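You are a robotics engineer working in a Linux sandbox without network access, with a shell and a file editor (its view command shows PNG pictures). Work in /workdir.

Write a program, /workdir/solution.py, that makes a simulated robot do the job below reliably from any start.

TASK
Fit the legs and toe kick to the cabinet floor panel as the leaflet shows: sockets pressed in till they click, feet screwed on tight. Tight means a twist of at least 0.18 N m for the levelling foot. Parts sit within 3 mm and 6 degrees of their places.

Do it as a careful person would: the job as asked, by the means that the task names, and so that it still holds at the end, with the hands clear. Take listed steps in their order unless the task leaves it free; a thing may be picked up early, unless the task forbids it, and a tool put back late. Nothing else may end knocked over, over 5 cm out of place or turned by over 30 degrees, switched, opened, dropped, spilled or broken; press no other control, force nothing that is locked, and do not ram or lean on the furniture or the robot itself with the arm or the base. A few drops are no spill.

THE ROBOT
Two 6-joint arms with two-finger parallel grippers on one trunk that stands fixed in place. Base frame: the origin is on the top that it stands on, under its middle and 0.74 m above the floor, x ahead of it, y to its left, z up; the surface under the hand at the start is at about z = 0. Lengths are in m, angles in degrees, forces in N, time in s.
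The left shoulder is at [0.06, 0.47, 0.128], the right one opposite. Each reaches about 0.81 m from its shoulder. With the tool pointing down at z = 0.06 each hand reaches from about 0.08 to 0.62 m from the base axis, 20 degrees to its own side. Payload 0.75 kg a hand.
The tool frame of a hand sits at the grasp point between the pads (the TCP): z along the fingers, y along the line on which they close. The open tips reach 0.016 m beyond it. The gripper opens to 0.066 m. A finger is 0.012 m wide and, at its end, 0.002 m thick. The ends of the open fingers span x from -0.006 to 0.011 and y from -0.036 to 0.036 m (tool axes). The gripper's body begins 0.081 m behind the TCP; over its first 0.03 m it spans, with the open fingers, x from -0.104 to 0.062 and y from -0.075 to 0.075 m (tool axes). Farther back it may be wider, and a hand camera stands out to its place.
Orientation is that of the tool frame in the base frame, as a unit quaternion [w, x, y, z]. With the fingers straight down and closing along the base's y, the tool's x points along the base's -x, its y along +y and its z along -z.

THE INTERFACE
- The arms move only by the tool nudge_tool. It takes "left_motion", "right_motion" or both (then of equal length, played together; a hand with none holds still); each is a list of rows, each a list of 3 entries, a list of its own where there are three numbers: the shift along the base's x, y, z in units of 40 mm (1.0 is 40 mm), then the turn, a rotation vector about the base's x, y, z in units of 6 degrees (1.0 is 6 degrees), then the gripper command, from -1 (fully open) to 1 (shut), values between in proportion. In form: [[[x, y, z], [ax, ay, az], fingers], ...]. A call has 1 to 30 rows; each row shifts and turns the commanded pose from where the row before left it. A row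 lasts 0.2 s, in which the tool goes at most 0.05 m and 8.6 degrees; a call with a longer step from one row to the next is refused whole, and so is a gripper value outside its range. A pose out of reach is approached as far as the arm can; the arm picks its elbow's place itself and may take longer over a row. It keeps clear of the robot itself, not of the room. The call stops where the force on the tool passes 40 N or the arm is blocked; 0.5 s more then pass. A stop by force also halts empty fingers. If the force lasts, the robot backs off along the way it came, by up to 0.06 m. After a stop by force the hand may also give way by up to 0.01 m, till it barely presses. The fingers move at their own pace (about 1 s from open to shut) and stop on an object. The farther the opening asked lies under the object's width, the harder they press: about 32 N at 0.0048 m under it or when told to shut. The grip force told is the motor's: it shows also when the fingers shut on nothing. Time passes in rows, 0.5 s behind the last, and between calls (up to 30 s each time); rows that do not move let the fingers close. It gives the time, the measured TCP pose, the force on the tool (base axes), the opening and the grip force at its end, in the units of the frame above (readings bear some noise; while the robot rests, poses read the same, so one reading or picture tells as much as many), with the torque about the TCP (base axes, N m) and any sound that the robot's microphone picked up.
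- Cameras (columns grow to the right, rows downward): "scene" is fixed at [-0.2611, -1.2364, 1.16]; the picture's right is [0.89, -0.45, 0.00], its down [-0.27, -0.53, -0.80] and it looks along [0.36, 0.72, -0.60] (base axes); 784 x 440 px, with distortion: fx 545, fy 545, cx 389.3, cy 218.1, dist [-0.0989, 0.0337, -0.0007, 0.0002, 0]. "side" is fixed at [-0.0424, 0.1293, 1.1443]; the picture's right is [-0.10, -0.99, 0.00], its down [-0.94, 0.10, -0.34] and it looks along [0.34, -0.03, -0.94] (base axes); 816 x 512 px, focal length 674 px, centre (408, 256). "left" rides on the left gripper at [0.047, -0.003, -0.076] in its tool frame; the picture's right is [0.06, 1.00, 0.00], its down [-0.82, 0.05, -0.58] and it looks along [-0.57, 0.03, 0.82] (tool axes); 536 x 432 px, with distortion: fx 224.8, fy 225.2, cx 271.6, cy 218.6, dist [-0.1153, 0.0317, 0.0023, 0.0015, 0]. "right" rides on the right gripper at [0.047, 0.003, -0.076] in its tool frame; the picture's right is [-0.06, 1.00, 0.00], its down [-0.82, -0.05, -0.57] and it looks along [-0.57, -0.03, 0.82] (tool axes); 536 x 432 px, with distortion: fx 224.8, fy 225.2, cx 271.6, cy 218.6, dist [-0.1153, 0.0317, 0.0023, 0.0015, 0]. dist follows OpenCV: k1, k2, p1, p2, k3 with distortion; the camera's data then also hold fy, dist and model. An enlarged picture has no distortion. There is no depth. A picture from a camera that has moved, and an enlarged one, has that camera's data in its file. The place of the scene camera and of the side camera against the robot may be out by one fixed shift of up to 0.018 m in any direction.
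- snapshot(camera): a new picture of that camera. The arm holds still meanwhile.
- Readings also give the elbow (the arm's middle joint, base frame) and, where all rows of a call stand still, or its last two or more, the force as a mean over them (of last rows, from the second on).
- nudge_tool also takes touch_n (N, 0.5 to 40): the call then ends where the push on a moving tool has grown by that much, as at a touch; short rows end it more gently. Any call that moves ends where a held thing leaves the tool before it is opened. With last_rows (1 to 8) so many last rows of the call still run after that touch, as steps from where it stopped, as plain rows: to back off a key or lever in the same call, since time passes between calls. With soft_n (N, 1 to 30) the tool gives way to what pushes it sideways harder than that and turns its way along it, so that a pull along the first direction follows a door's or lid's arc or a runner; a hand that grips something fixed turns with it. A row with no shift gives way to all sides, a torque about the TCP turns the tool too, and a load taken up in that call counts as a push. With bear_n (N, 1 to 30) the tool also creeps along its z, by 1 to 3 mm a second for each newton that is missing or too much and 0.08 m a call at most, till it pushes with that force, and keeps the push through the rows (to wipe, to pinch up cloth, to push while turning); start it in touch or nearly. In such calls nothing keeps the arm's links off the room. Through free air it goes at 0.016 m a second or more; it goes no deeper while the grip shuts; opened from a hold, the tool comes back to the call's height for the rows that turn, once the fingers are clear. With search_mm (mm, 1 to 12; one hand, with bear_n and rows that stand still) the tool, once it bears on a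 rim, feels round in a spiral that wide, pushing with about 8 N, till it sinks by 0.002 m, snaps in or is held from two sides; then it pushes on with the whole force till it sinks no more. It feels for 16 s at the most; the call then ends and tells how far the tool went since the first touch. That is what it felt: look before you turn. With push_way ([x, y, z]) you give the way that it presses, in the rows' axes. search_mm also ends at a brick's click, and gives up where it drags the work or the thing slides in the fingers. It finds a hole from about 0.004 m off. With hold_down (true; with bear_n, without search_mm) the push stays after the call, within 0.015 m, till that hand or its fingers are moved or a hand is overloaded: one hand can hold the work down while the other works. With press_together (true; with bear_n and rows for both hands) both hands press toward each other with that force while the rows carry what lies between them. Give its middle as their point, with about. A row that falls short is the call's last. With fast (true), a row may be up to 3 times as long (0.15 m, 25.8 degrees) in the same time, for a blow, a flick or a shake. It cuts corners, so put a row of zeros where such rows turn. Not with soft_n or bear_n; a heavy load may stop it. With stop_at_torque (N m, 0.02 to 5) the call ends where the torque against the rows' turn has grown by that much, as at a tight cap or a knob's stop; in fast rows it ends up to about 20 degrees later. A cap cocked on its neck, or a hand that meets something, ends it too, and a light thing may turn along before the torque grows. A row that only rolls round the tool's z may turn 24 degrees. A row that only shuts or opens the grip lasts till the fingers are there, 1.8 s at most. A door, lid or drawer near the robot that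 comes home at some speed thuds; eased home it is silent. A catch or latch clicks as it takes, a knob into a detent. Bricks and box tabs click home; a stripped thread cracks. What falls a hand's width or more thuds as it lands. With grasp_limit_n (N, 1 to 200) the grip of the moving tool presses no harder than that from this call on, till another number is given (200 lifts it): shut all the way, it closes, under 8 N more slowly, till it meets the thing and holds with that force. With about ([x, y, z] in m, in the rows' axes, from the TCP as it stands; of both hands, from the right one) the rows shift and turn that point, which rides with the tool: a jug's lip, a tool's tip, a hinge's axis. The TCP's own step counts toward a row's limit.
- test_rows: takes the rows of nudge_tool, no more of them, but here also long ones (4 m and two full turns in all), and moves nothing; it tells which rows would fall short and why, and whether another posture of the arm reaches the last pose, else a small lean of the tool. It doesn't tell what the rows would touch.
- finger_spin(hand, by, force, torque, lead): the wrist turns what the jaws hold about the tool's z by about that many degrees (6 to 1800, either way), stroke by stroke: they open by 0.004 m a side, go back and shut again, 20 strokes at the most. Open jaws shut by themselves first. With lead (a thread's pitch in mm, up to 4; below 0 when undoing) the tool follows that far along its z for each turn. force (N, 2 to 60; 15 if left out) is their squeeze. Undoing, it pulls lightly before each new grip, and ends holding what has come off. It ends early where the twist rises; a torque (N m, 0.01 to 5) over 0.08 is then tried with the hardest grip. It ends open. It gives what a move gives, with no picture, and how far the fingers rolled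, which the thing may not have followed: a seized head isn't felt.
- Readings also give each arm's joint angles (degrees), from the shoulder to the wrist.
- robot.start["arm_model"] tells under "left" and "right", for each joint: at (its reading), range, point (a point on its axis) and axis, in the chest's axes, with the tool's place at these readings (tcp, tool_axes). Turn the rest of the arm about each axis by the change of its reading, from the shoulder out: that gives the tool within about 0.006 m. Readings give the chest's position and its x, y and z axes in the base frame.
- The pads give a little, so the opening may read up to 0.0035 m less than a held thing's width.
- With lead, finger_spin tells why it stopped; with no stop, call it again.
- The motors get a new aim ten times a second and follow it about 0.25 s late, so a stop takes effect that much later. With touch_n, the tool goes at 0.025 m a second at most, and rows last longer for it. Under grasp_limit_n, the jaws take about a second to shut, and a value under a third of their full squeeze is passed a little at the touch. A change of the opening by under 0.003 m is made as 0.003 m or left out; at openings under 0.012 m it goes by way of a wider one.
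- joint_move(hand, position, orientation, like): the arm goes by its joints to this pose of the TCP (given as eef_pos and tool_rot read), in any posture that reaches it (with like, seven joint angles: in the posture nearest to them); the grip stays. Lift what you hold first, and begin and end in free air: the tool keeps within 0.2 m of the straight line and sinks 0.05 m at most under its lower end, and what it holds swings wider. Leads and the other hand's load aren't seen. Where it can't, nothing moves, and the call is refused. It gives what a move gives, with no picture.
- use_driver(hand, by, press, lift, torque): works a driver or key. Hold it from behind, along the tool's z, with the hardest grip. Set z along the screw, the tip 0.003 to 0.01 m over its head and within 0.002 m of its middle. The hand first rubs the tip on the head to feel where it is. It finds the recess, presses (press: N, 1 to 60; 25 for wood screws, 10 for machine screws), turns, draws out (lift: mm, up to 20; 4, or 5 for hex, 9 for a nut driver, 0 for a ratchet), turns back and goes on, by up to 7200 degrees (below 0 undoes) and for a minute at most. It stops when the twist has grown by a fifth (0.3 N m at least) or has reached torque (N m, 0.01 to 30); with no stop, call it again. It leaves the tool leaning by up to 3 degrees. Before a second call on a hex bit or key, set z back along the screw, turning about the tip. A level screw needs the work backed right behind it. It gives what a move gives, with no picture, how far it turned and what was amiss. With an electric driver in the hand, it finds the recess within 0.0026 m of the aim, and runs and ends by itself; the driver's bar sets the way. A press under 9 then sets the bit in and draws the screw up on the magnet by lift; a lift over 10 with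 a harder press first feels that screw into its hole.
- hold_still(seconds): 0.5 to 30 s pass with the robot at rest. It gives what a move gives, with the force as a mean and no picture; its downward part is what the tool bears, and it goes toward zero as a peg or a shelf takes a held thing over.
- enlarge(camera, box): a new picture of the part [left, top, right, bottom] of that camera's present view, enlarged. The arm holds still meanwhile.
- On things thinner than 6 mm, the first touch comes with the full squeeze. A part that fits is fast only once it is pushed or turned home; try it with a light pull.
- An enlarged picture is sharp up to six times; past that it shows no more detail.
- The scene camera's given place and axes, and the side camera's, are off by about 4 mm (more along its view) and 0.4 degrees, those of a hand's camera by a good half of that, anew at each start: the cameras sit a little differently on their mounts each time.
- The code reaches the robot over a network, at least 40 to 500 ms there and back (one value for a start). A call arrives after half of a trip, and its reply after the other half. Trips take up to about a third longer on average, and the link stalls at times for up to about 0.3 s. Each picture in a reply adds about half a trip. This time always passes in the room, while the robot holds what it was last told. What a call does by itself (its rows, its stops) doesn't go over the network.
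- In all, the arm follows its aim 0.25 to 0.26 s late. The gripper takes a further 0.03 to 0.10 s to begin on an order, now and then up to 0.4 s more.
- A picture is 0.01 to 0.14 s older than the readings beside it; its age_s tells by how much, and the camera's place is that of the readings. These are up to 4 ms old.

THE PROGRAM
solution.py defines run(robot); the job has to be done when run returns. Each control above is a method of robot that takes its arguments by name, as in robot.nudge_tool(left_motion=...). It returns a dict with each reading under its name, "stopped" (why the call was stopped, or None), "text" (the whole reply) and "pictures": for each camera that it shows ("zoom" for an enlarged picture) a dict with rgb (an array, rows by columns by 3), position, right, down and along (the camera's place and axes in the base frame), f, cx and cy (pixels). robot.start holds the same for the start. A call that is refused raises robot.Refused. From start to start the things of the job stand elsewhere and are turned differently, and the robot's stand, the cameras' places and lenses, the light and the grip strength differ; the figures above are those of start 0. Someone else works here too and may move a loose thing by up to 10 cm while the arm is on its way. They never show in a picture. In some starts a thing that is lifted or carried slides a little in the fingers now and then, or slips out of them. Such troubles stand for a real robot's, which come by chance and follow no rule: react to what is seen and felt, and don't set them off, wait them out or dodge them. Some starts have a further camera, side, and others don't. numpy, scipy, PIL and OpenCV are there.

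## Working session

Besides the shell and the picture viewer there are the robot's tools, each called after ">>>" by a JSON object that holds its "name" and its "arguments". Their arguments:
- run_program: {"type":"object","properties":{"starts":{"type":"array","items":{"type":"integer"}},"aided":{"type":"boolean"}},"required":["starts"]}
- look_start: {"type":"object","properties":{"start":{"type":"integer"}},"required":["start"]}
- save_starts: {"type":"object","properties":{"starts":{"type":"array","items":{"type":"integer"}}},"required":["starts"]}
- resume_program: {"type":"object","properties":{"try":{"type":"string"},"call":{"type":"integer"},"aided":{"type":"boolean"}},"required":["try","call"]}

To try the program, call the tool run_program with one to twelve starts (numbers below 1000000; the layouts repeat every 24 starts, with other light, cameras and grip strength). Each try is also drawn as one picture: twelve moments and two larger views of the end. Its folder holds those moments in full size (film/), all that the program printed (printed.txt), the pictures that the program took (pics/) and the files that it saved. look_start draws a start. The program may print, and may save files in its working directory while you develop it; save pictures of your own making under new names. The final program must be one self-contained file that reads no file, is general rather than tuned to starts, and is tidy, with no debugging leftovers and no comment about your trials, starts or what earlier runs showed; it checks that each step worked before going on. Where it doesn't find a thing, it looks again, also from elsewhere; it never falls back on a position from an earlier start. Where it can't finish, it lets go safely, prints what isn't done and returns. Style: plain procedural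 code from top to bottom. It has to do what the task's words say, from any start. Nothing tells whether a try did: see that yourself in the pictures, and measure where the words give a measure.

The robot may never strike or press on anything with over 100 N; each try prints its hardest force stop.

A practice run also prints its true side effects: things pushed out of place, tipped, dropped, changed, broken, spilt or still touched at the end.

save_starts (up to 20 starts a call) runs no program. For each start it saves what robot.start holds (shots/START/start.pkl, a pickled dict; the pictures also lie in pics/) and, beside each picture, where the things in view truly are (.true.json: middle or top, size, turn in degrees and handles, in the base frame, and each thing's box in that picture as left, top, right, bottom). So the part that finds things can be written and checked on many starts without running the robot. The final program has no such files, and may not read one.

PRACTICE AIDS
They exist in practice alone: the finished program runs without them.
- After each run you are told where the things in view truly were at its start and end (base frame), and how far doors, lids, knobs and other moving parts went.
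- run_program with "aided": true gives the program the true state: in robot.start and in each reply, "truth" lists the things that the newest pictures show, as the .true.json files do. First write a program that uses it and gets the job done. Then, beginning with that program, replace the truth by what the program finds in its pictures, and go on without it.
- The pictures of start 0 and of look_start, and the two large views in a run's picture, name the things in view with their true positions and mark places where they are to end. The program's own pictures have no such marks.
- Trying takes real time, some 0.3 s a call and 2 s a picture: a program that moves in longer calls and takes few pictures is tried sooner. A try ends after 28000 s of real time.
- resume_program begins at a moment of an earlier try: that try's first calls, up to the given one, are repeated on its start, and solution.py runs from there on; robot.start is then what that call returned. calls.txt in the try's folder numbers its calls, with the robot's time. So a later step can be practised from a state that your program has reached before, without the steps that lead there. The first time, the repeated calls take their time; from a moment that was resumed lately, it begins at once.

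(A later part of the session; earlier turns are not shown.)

View /workdir/v/a.png

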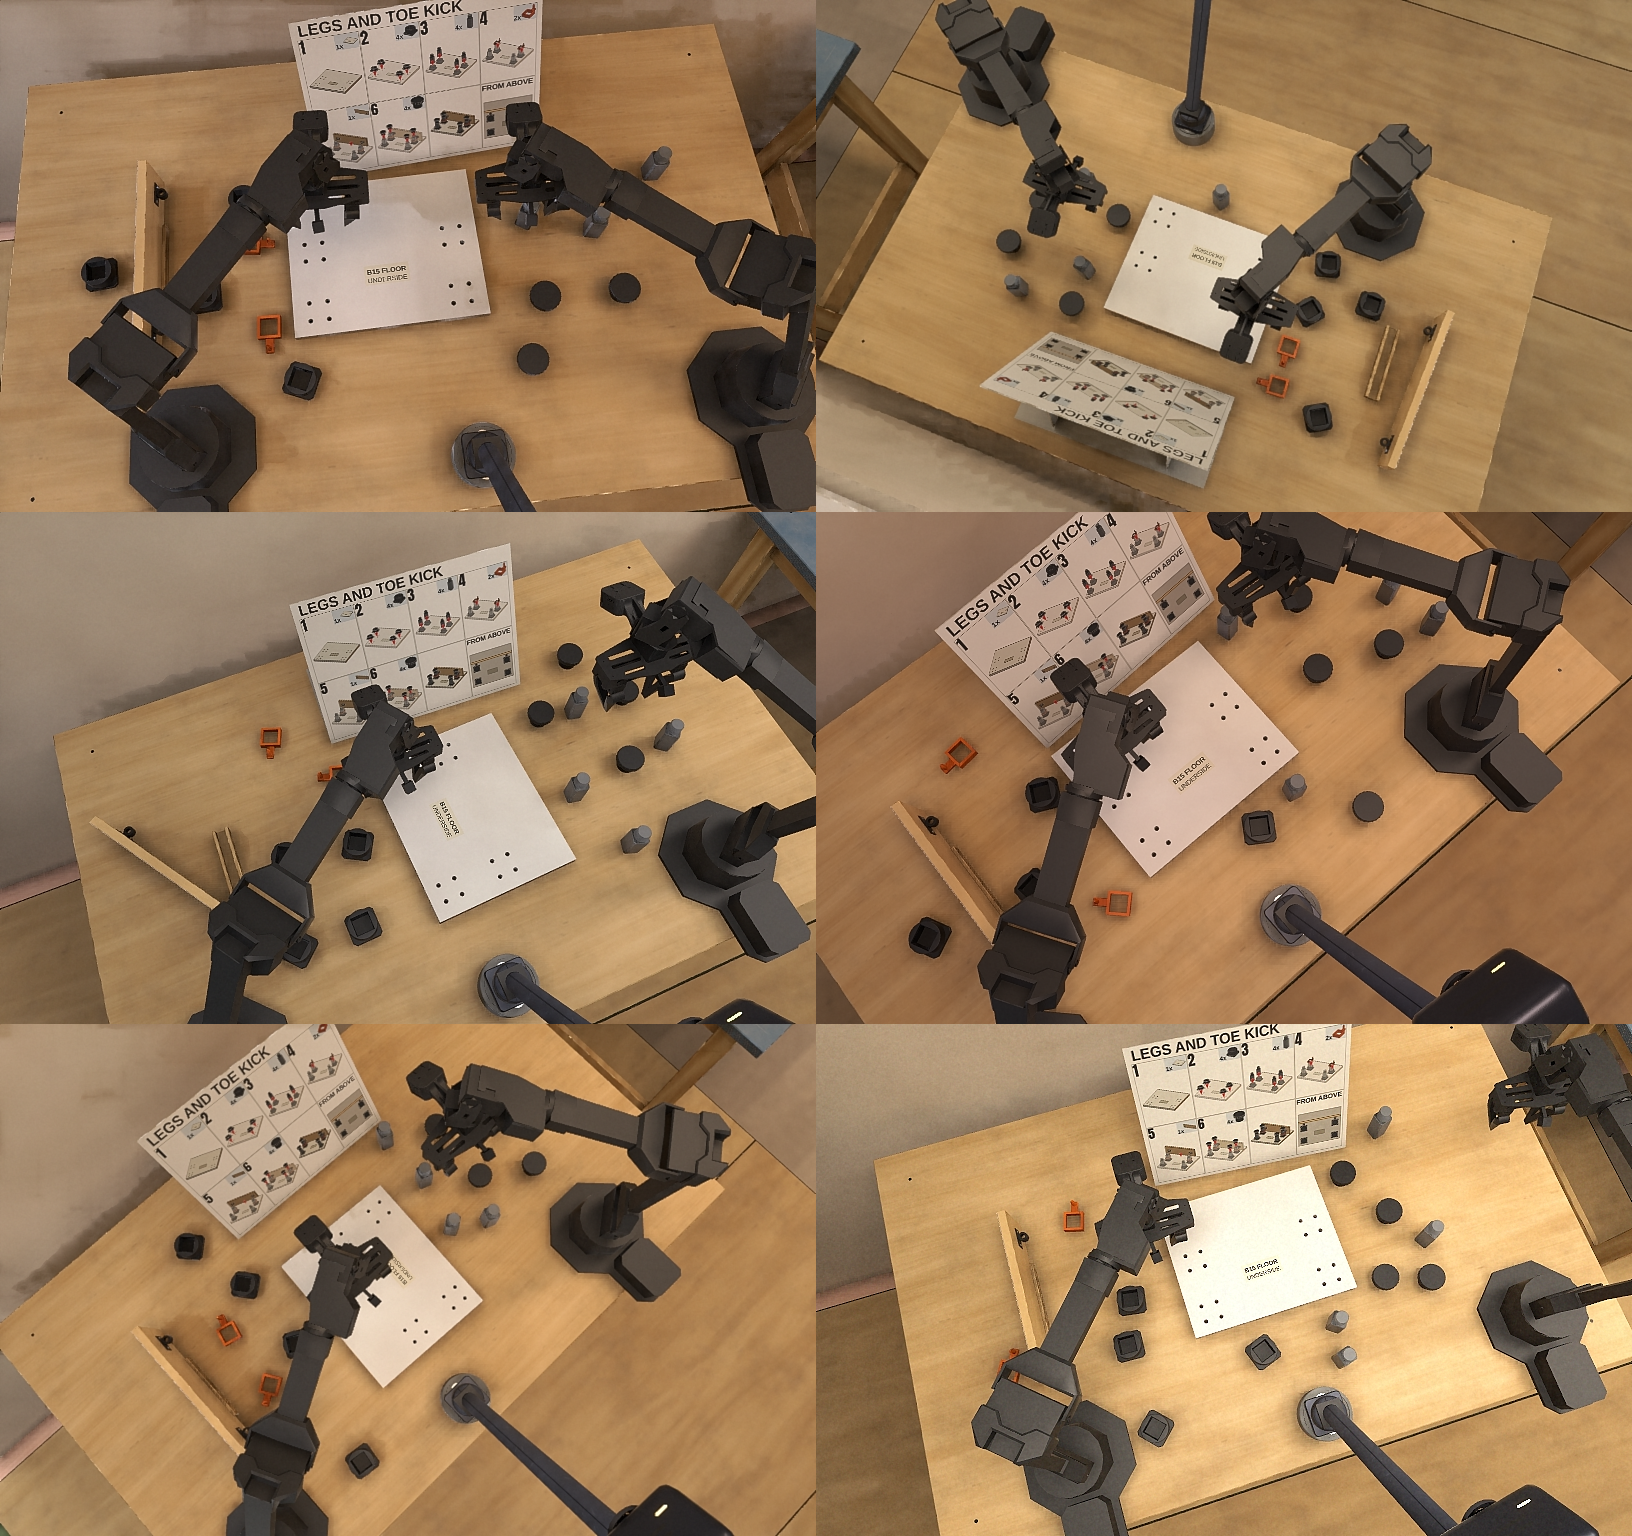

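View /workdir/v/b.png

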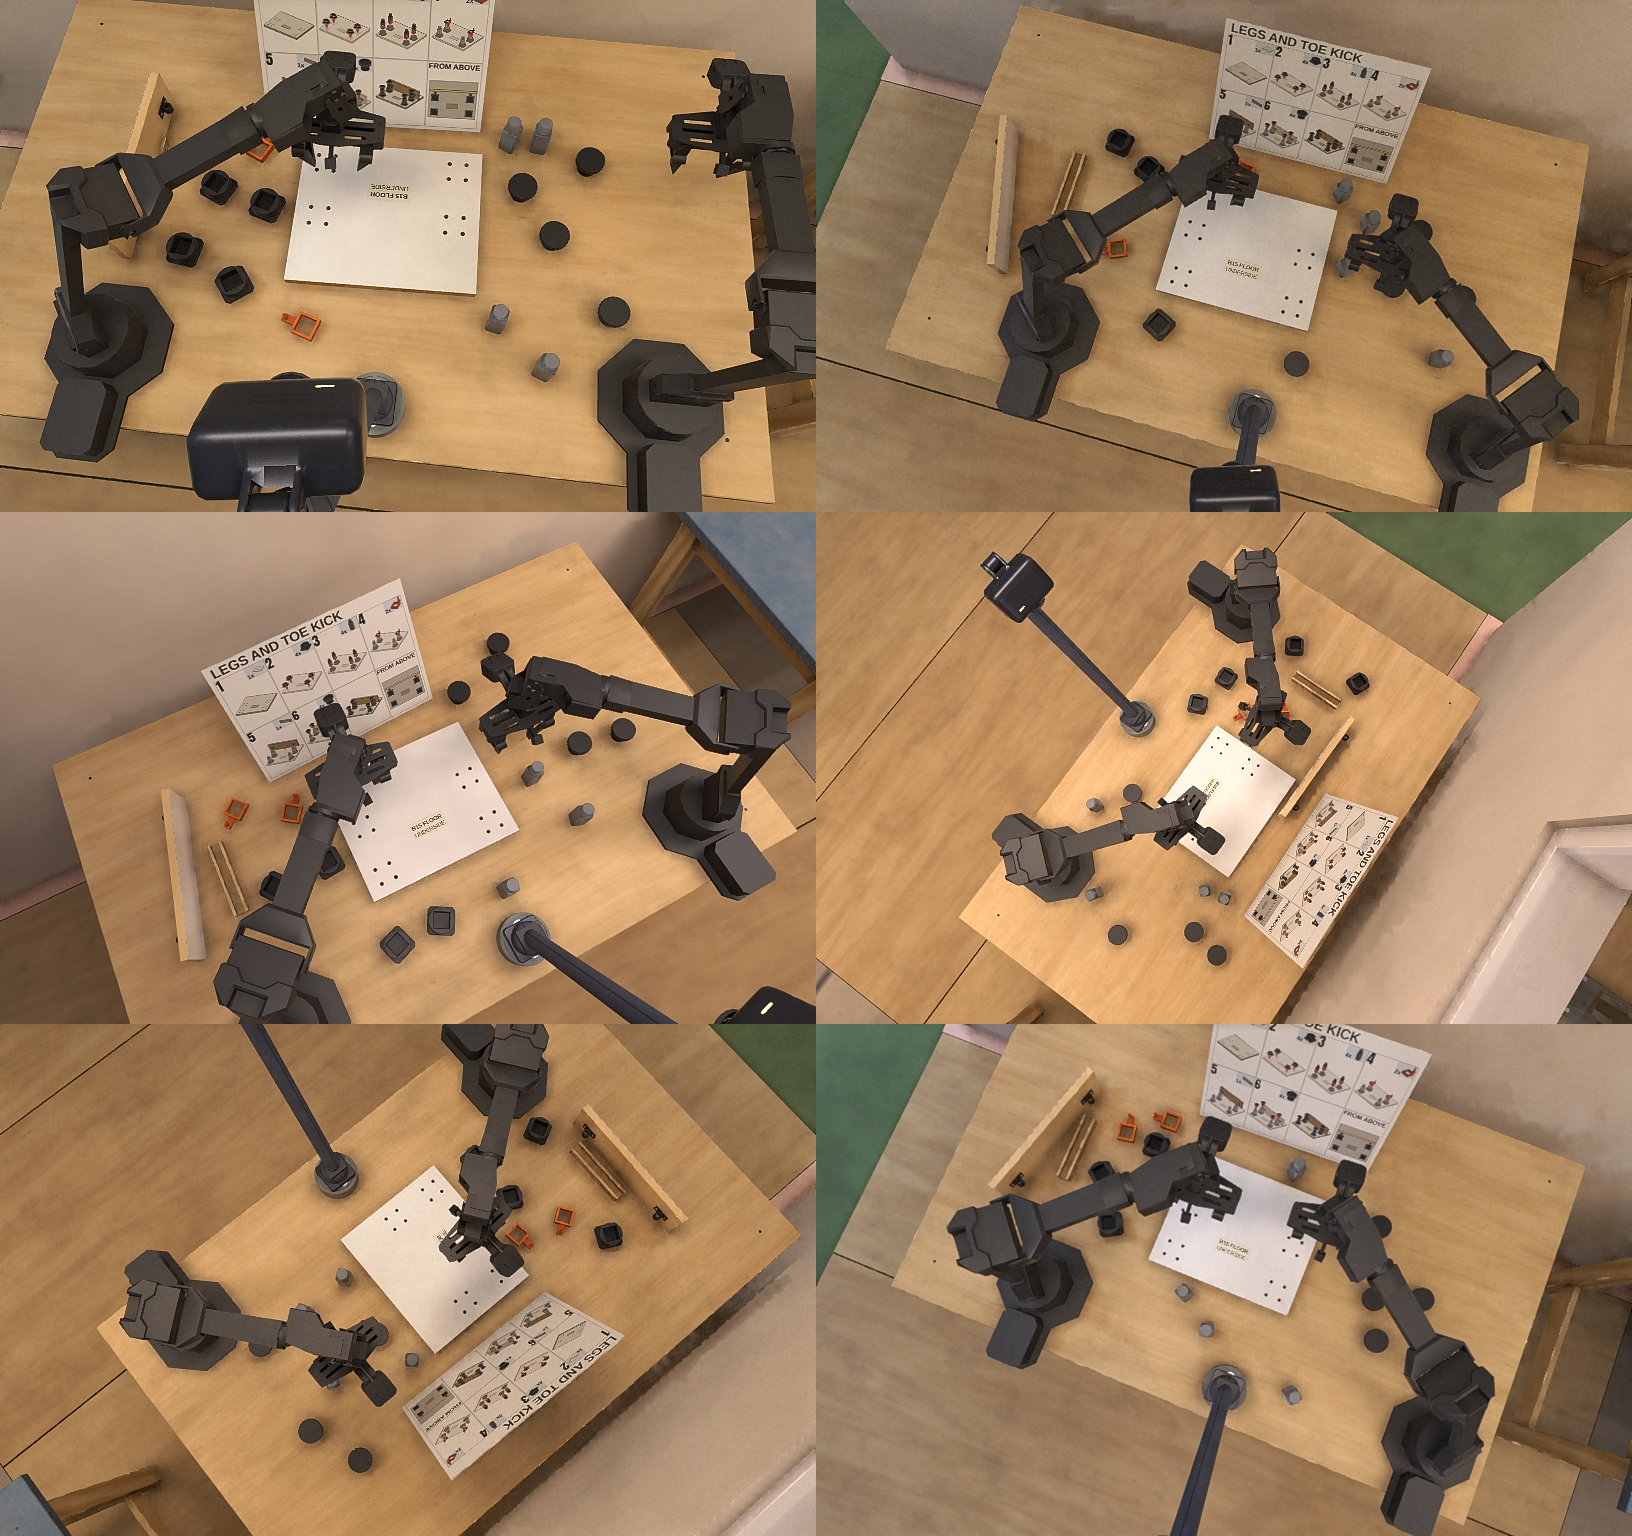

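>>> {"name": "save_starts", "arguments": {"starts": [12,13,14,15,16,17,18,19,20,21,22,23]}}

```text
shots/12: start.pkl, pics/000_scene.true.json, pics/000_right.true.json, pics/000_left.true.json, pics/000_side.true.json
shots/13: start.pkl, pics/000_scene.true.json, pics/000_right.true.json, pics/000_left.true.json, pics/000_side.true.json
shots/14: start.pkl, pics/000_scene.true.json, pics/000_right.true.json, pics/000_left.true.json, pics/000_side.true.json
shots/15: start.pkl, pics/000_scene.true.json, pics/000_right.true.json, pics/000_left.true.json, pics/000_side.true.json
shots/16: start.pkl, pics/000_scene.true.json, pics/000_right.true.json, pics/000_left.true.json, pics/000_side.true.json
shots/17: start.pkl, pics/000_scene.true.json, pics/000_right.true.json, pics/000_left.true.json, pics/000_side.true.json
shots/18: start.pkl, pics/000_scene.true.json, pics/000_right.true.json, pics/000_left.true.json, pics/000_side.true.json
shots/19: start.pkl, pics/000_scene.true.json, pics/000_right.true.json, pics/000_left.true.json, pics/000_side.true.json
shots/20: start.pkl, pics/000_scene.true.json, pics/000_right.true.json, pics/000_left.true.json, pics/000_side.true.json
shots/21: start.pkl, pics/000_scene.true.json, pics/000_right.true.json, pics/000_left.true.json, pics/000_side.true.json
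shots/22: start.pkl, pics/000_scene.true.json, pics/000_right.true.json, pics/000_left.true.json, pics/000_side.true.json
shots/23: start.pkl, pics/000_scene.true.json, pics/000_right.true.json, pics/000_left.true.json, pics/000_side.true.json
```

```bash
cd /workdir; python3 -c "
import cv2,numpy as np
ims=[cv2.imread(f'shots/{i}/pics/000_side.png') for i in range(12,24)]
cv2.imwrite('v/a.png',np.vstack([np.hstack(ims[i:i+2]) for i in (0,2,4)]))
cv2.imwrite('v/b.png',np.vstack([np.hstack(ims[i:i+2]) for i in (6,8,10)]))
"
cat > /tmp/a.py <<'E'
import pickle, json, glob, numpy as np, cv2
import matplotlib
E
python3 /tmp/a.py; python3 - <<'E'
import pickle, json, glob, numpy as np, cv2
for i in range(24):
    s=pickle.load(open(f'/workdir/shots/{i}/start.pkl','rb'))
    th={}
    for f in glob.glob(f'/workdir/shots/{i}/pics/*.true.json'):
        for t in json.load(open(f))['things']:
            th[(t['name'],tuple(t['centre']))]=t
    p=[t for t in th.values() if 'panel' in t['name']][0]
    b=[t for t in th.values() if 'board' in t['name']][0]
    c=s['pictures']
    print(i,len(th),p['centre'][:2],p['yaw'],'board',b['centre'],b['yaw'],'side',c['side']['position'].round(2),round(c['side']['f']),'scene',c['scene']['position'].round(2),c['scene']['f'], c['left']['f'], s['arm_model']['left']['point'][0])
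E
```

```text
0 16 [0.369, 0.125] -89.0 board [0.38, 0.52, 0.056] 0.0 side [-0.04  0.13  1.14] 674 scene [-0.26 -1.24  1.16] 545.0 224.8 [0.06, 0.47, -0.048]
1 16 [0.34, 0.15] -90.0 board [0.413, 0.644, 0.046] -5.0 side [0.69 0.33 1.44] 674 scene [-0.32  0.84  1.13] 545.0 224.8 [0.06, 0.47, -0.048]
2 16 [0.317, -0.07] -178.0 board [0.401, 0.467, 0.046] 35.0 side [-0.02  0.19  1.12] 614 scene [ 0.77 -1.03  0.91] 545.0 224.8 [0.06, 0.47, -0.048]
3 16 [0.341, -0.03] -90.0 board [0.38, 0.37, 0.056] 0.0 side [0.05 0.1  1.17] 679 scene [-0.43 -1.06  1.45] 545.0 224.8 [0.06, 0.47, -0.048]
4 16 [0.294, -0.039] -3.0 board [0.38, 0.37, 0.056] 0.0 side [0.13 0.04 1.11] 521 scene [ 0.5  -0.86  0.68] 455.7 224.8 [0.06, 0.47, -0.048]
5 16 [0.354, 0.022] -90.0 board [0.38, 0.47, 0.056] 0.0 side [0.03 0.19 1.13] 575 scene [-0.18  0.97  1.59] 545.0 224.8 [0.06, 0.47, -0.048]
6 16 [0.345, 0.022] 92.0 board [0.38, 0.47, 0.056] 0.0 side [-0.15 -0.08  1.09] 644 scene [-0.58  0.76  1.52] 545.0 224.8 [0.06, 0.47, -0.048]
7 16 [0.34, 0.1] -90.0 board [0.307, 0.662, 0.046] -165.0 side [-0.07  0.04  1.51] 703 scene [ 0.42 -0.61  0.87] 381.9 224.8 [0.06, 0.47, -0.048]
8 16 [0.336, 0.059] -91.0 board [0.421, 0.56, 0.046] 168.0 side [0.07 0.22 1.13] 535 scene [-0.47  1.01  1.41] 545.0 224.8 [0.06, 0.47, -0.048]
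9 16 [0.34, -0.05] -90.0 board [0.518, 0.174, 0.046] 89.0 side [ 0.42 -0.16  1.52] 528 scene [-0.05 -0.51  0.99] 448.8 224.8 [0.06, 0.47, -0.048]
10 16 [0.293, 0.052] 180.0 board [0.423, 0.513, 0.046] -2.0 side [ 0.47 -0.16  1.49] 654 scene [-0.51 -1.04  1.3 ] 545.0 224.8 [0.06, 0.47, -0.048]
11 16 [0.34, 0.1] -90.0 board [0.372, 0.577, 0.046] -16.0 side [0.11 0.05 1.14] 498 scene [-0.17 -0.81  0.99] 545.0 224.8 [0.06, 0.47, -0.048]
12 16 [0.378, 0.046] -89.0 board [0.38, 0.47, 0.056] 0.0 side [-0.15 -0.02  1.48] 703 scene [-0.27  0.96  1.08] 545.0 224.8 [0.06, 0.47, -0.048]
13 16 [0.366, 0.01] -89.0 board [0.38, 0.47, 0.056] 0.0 side [-0.12  0.43  1.47] 703 scene [-0.23 -0.4   0.96] 423.1 224.8 [0.06, 0.47, -0.048]
14 16 [0.266, 0.06] 0.0 board [0.38, 0.47, 0.056] 0.0 side [-0.23 -0.22  1.44] 703 scene [-0.62  1.02  1.4 ] 545.0 224.8 [0.06, 0.47, -0.048]
15 16 [0.335, 0.018] -91.0 board [0.38, 0.47, 0.056] 0.0 side [-0.02  0.09  1.17] 455 scene [0.06 0.82 0.84] 356.4 224.8 [0.06, 0.47, -0.048]
16 16 [0.315, 0.151] -90.0 board [0.38, 0.57, 0.056] 0.0 side [0.37 0.27 1.53] 477 scene [-0.35 -0.68  1.56] 545.0 224.8 [0.06, 0.47, -0.048]
17 16 [0.32, -0.036] -90.0 board [0.38, 0.37, 0.056] 0.0 side [-0.07  0.09  1.44] 703 scene [-0.37 -0.91  1.49] 545.0 224.8 [0.06, 0.47, -0.048]
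18 16 [0.329, 0.129] -90.0 board [0.38, 0.57, 0.056] 0.0 side [ 0.01 -0.1   1.17] 432 scene [-0.54  1.07  1.56] 545.0 224.8 [0.06, 0.47, -0.048]
19 16 [0.359, 0.131] -91.0 board [0.38, 0.57, 0.056] 0.0 side [0.05 0.41 1.21] 621 scene [-0.84  1.11  1.28] 545.0 224.8 [0.06, 0.47, -0.048]
20 16 [0.341, 0.048] -91.0 board [0.38, 0.47, 0.056] 0.0 side [-0.07  0.21  1.47] 703 scene [-0.68 -1.11  1.02] 545.0 224.8 [0.06, 0.47, -0.048]
21 16 [0.319, -0.066] 166.0 board [0.38, 0.37, 0.056] 0.0 side [0.1  0.22 1.13] 450 scene [-0.3   0.78  1.07] 516.7 224.8 [0.06, 0.47, -0.048]
22 16 [0.323, 0.048] 88.0 board [0.38, 0.47, 0.056] 0.0 side [0.02 0.15 1.17] 546 scene [-0.27  1.26  1.36] 545.0 224.8 [0.06, 0.47, -0.048]
23 16 [0.375, 0.056] -98.0 board [0.38, 0.47, 0.056] 0.0 side [-0.05  0.2   1.14] 552 scene [-0.05 -0.8   0.74] 545.0 224.8 [0.06, 0.47, -0.048]Traceback (most recent call last):
  File "/tmp/a.py", line 2, in <module>
    import matplotlib
ModuleNotFoundError: No module named 'matplotlib'
```

View /workdir/v/a.png

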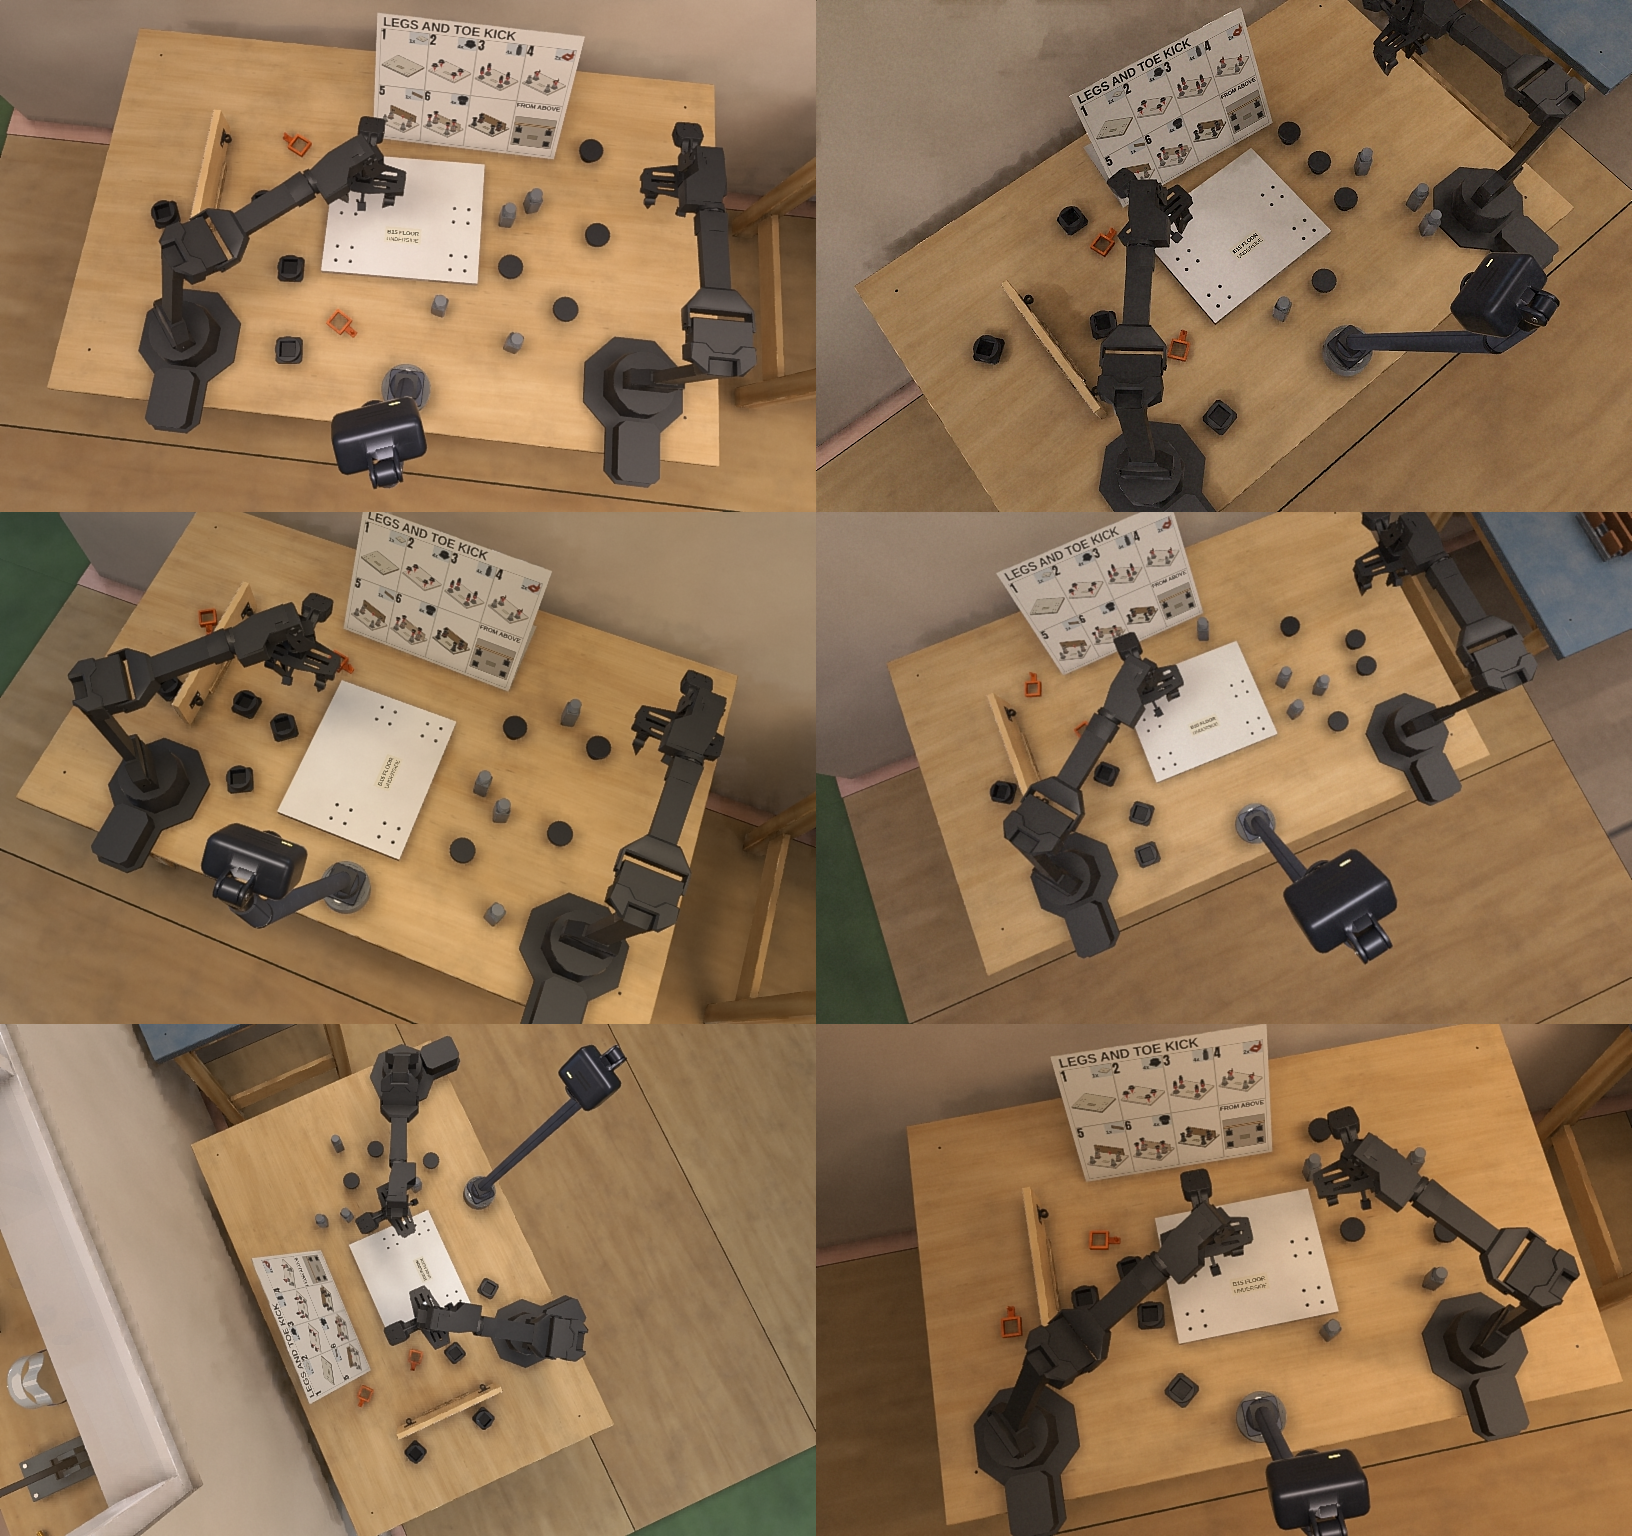

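View /workdir/v/b.png

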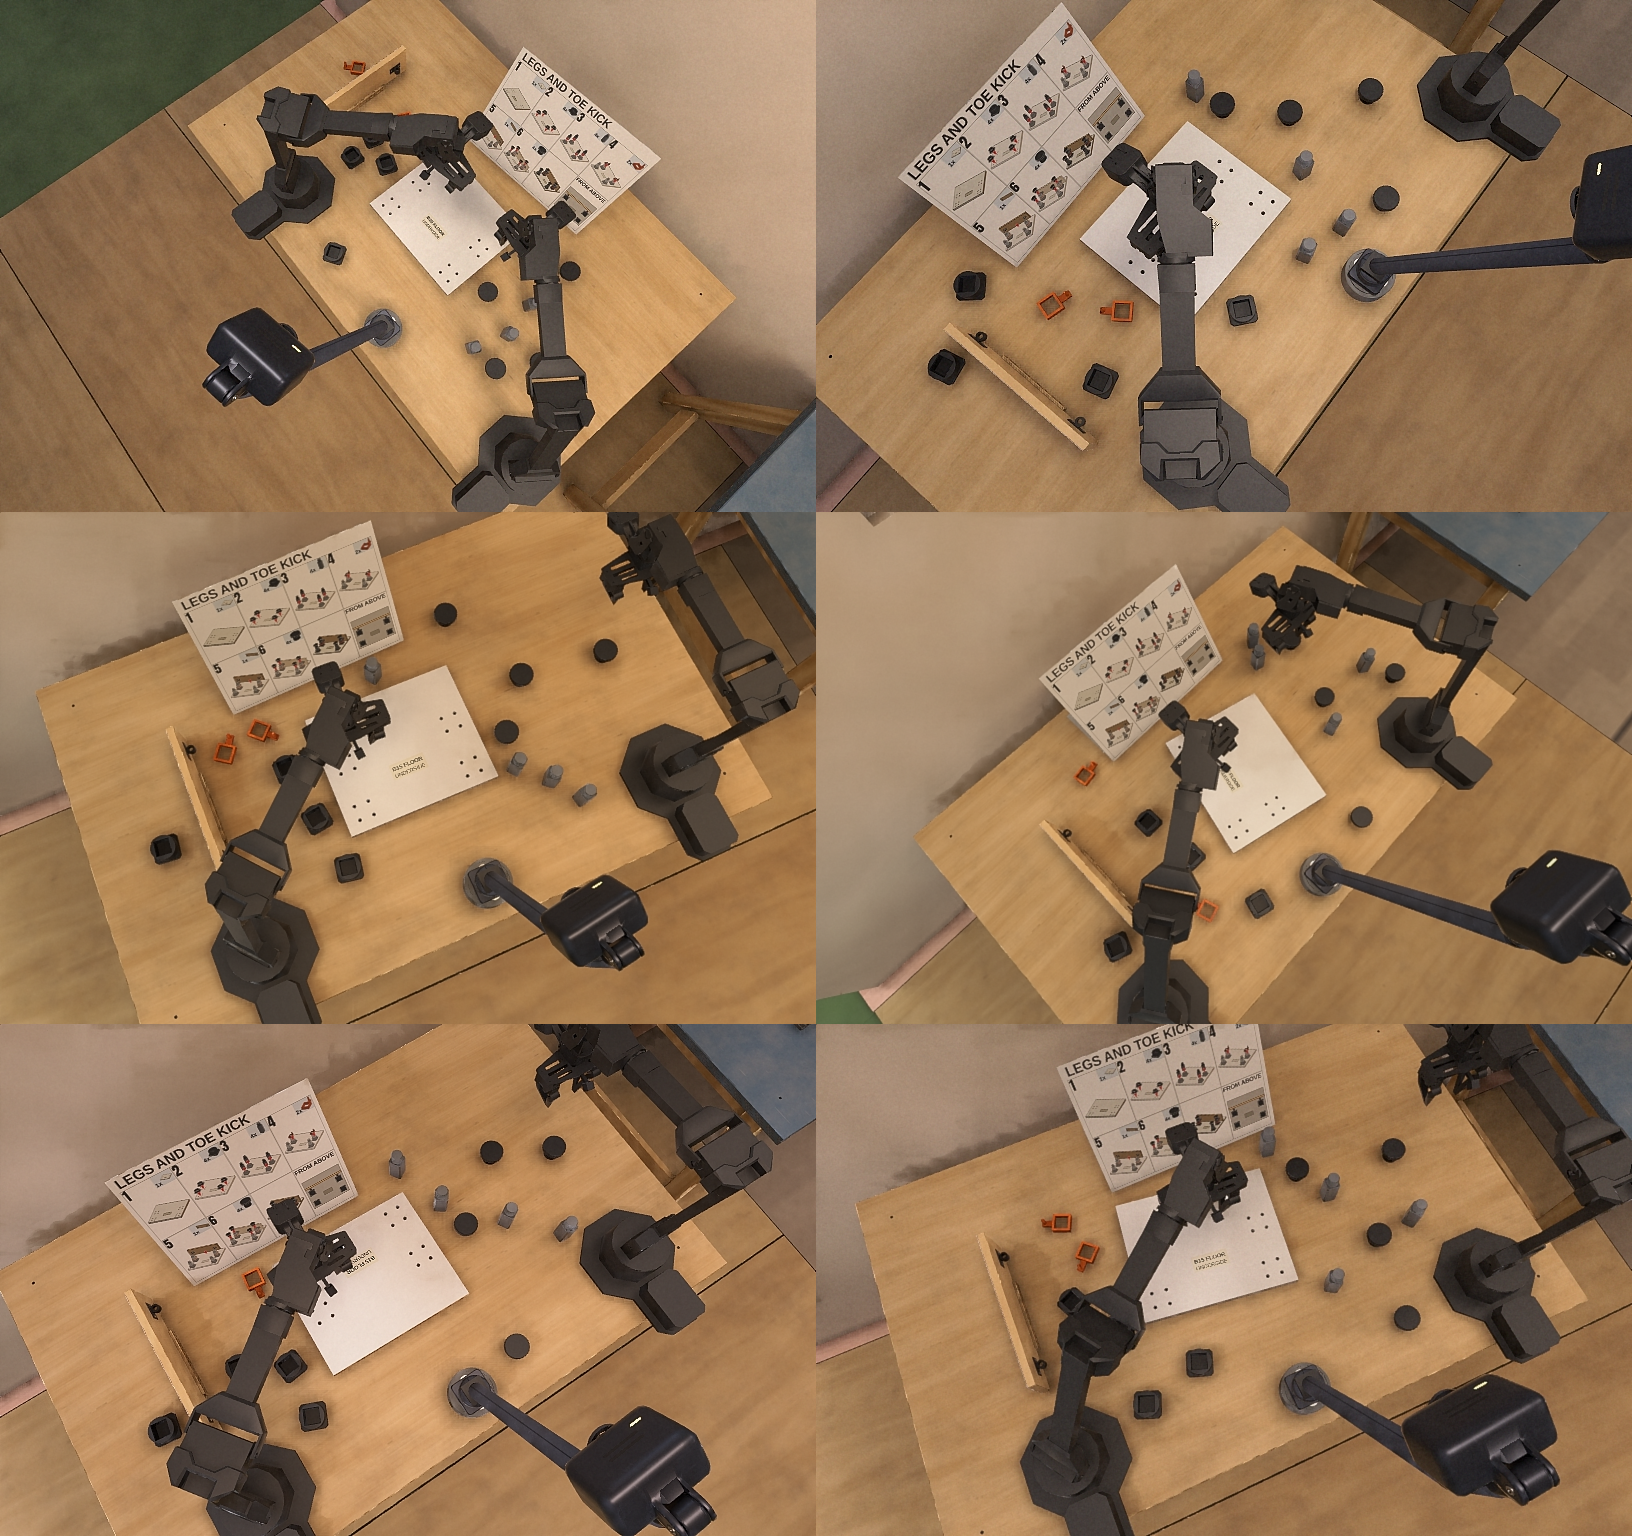

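```bash
cd /workdir; cat > solution.py <<'E'
import numpy as np
def run(robot):
    r=robot.enlarge(camera='side', box=[370,10,590,165])
    print(r['text'])
    print({k:v for k,v in r['pictures']['zoom'].items() if k!='rgb'}, r['pictures']['zoom']['rgb'].shape)
    for b in ([372,25,482,95],[470,30,580,100],[372,85,482,155],[465,90,575,160]):
        r=robot.enlarge(camera='side', box=b)
        print({k:v for k,v in r['pictures']['zoom'].items() if k!='rgb'}, r['pictures']['zoom']['rgb'].shape)
    for b in ([260,245,380,365],[180,100,320,190],[480,170,620,280]):
        r=robot.enlarge(camera='side', box=b)
    r=robot.snapshot(camera='left')
    print(r['text'])
E
```

```text
(no output)
```

>>> {"name": "run_program", "arguments": {"starts": [12]}}

```text
start 12: the program ran to its end; ended at 1 s after 9 calls; force stops 0; side effects: none; picture: runs/003_start12/film.png
truly, at the start (base frame, m): cabinet floor panel middle [0.378, 0.046, 0.009], turned -89.0 degrees; square leg middle [0.119, -0.212, 0.044], turned -106.0 degrees; square leg middle [0.437, -0.233, 0.044], turned -72.0 degrees; square leg middle [0.18, -0.051, 0.044], turned 76.0 degrees; square leg middle [0.397, -0.179, 0.044], turned 0.0 degrees; toe kick clip middle [0.121, 0.148, 0.015], turned 148.0 degrees; toe kick clip middle [0.533, 0.318, 0.015], turned -27.0 degrees; toe kick board middle [0.38, 0.47, 0.056], turned 0.0 degrees; leg socket middle [0.054, 0.254, 0.018], turned -173.0 degrees; levelling foot middle [0.378, -0.378, 0.018], turned 25.0 degrees; leg socket middle [0.231, 0.279, 0.018], turned -86.0 degrees; levelling foot middle [0.204, -0.317, 0.018], turned -162.0 degrees; leg socket middle [0.373, 0.361, 0.018], turned 110.0 degrees; levelling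 foot middle [0.284, -0.195, 0.018], turned -101.0 degrees; leg socket middle [0.324, 0.577, 0.018], turned 115.0 degrees; levelling foot middle [0.579, -0.357, 0.018], turned -176.0 degrees
truly, at the end (base frame, m): cabinet floor panel middle [0.378, 0.046, 0.009], turned -89.0 degrees; square leg middle [0.119, -0.212, 0.044], turned -106.0 degrees; square leg middle [0.437, -0.233, 0.044], turned -72.0 degrees; square leg middle [0.18, -0.051, 0.044], turned 76.0 degrees; square leg middle [0.397, -0.179, 0.044], turned 0.0 degrees; toe kick clip middle [0.121, 0.148, 0.015], turned 148.0 degrees; toe kick clip middle [0.533, 0.318, 0.015], turned -27.0 degrees; toe kick board middle [0.38, 0.47, 0.056], turned 0.0 degrees; leg socket middle [0.054, 0.254, 0.018], turned -173.0 degrees; levelling foot middle [0.378, -0.378, 0.018], turned 25.0 degrees; leg socket middle [0.231, 0.279, 0.018], turned -86.0 degrees; levelling foot middle [0.204, -0.317, 0.018], turned -162.0 degrees; leg socket middle [0.373, 0.361, 0.018], turned 110.0 degrees; levelling foot middle [0.284, -0.195, 0.018], turned -101.0 degrees; leg socket middle [0.324, 0.577, 0.018], turned 115.0 degrees; levelling foot middle [0.579, -0.357, 0.018], turned -176.0 degrees
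3.30 times; it has an f, cx and cy of its own
{'position': array([-0.1509, -0.0189,  1.4842]), 'right': array([ 0.1169, -0.9931,  0.    ]), 'down': array([-0.9512, -0.1119, -0.2875]), 'along': array([ 0.2855,  0.0336, -0.9578]), 'f': 2323.3, 'cx': 170.2, 'cy': 812.6, 'age_s': 0.081} (512, 816, 3)
{'position': array([-0.1509, -0.0189,  1.4842]), 'right': array([ 0.1169, -0.9931,  0.    ]), 'down': array([-0.9512, -0.1119, -0.2875]), 'along': array([ 0.2855,  0.0336, -0.9578]), 'f': 5144.5, 'cx': 269.0, 'cy': 1689.6, 'age_s': 0.088} (512, 816, 3)
{'position': array([-0.1509, -0.0189,  1.4842]), 'right': array([ 0.1169, -0.9931,  0.    ]), 'down': array([-0.9512, -0.1119, -0.2875]), 'along': array([ 0.2855,  0.0336, -0.9578]), 'f': 5144.5, 'cx': -447.8, 'cy': 1653.0, 'age_s': 0.104} (512, 816, 3)
{'position': array([-0.1509, -0.0189,  1.4842]), 'right': array([ 0.1169, -0.9931,  0.    ]), 'down': array([-0.9512, -0.1119, -0.2875]), 'along': array([ 0.2855,  0.0336, -0.9578]), 'f': 5144.5, 'cx': 269.0, 'cy': 1250.7, 'age_s': 0.111} (512, 816, 3)
{'position': array([-0.1509, -0.0189,  1.4842]), 'right': array([ 0.1169, -0.9931,  0.    ]), 'down': array([-0.9512, -0.1119, -0.2875]), 'along': array([ 0.2855,  0.0336, -0.9578]), 'f': 5144.5, 'cx': -411.2, 'cy': 1214.2, 'age_s': 0.118} (512, 816, 3)
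taken
```

```bash
cd /workdir; ls -R runs/003_start12; cat runs/003_start12/calls.txt; python3 -c "
import cv2,numpy as np,glob
f=sorted(glob.glob('runs/003_start12/pics/*zoom*.png'))
ims=[cv2.imread(x) for x in f]
cv2.imwrite('v/a.png',np.vstack([np.hstack(ims[i:i+2]) for i in (1,3)]))
cv2.imwrite('v/b.png',np.vstack([np.hstack(ims[5:7]),np.hstack([ims[7],ims[0]])]))
"
```

```text
runs/003_start12:
calls.txt
film
film.png
pics
printed.txt
solution.py

runs/003_start12/film:
00_0s.png
01_0s.png
02_0s.png
03_0s.png
04_0s.png
05_0s.png
06_1s.png
07_1s.png
08_1s.png
09_1s.png
10_1s.png
11_1s.png

runs/003_start12/pics:
000_left.json
000_left.png
000_right.json
000_right.png
000_scene.json
000_scene.png
000_side.json
000_side.png
001_zoom.json
001_zoom.png
002_zoom.json
002_zoom.png
003_zoom.json
003_zoom.png
004_zoom.json
004_zoom.png
005_zoom.json
005_zoom.png
006_zoom.json
006_zoom.png
007_zoom.json
007_zoom.png
008_zoom.json
008_zoom.png
009_left.json
009_left.png
1 0.1 s enlarge
2 0.2 s enlarge
3 0.4 s enlarge
4 0.5 s enlarge
5 0.7 s enlarge
6 0.8 s enlarge
7 0.9 s enlarge
8 1.1 s enlarge
9 1.2 s snapshot
```

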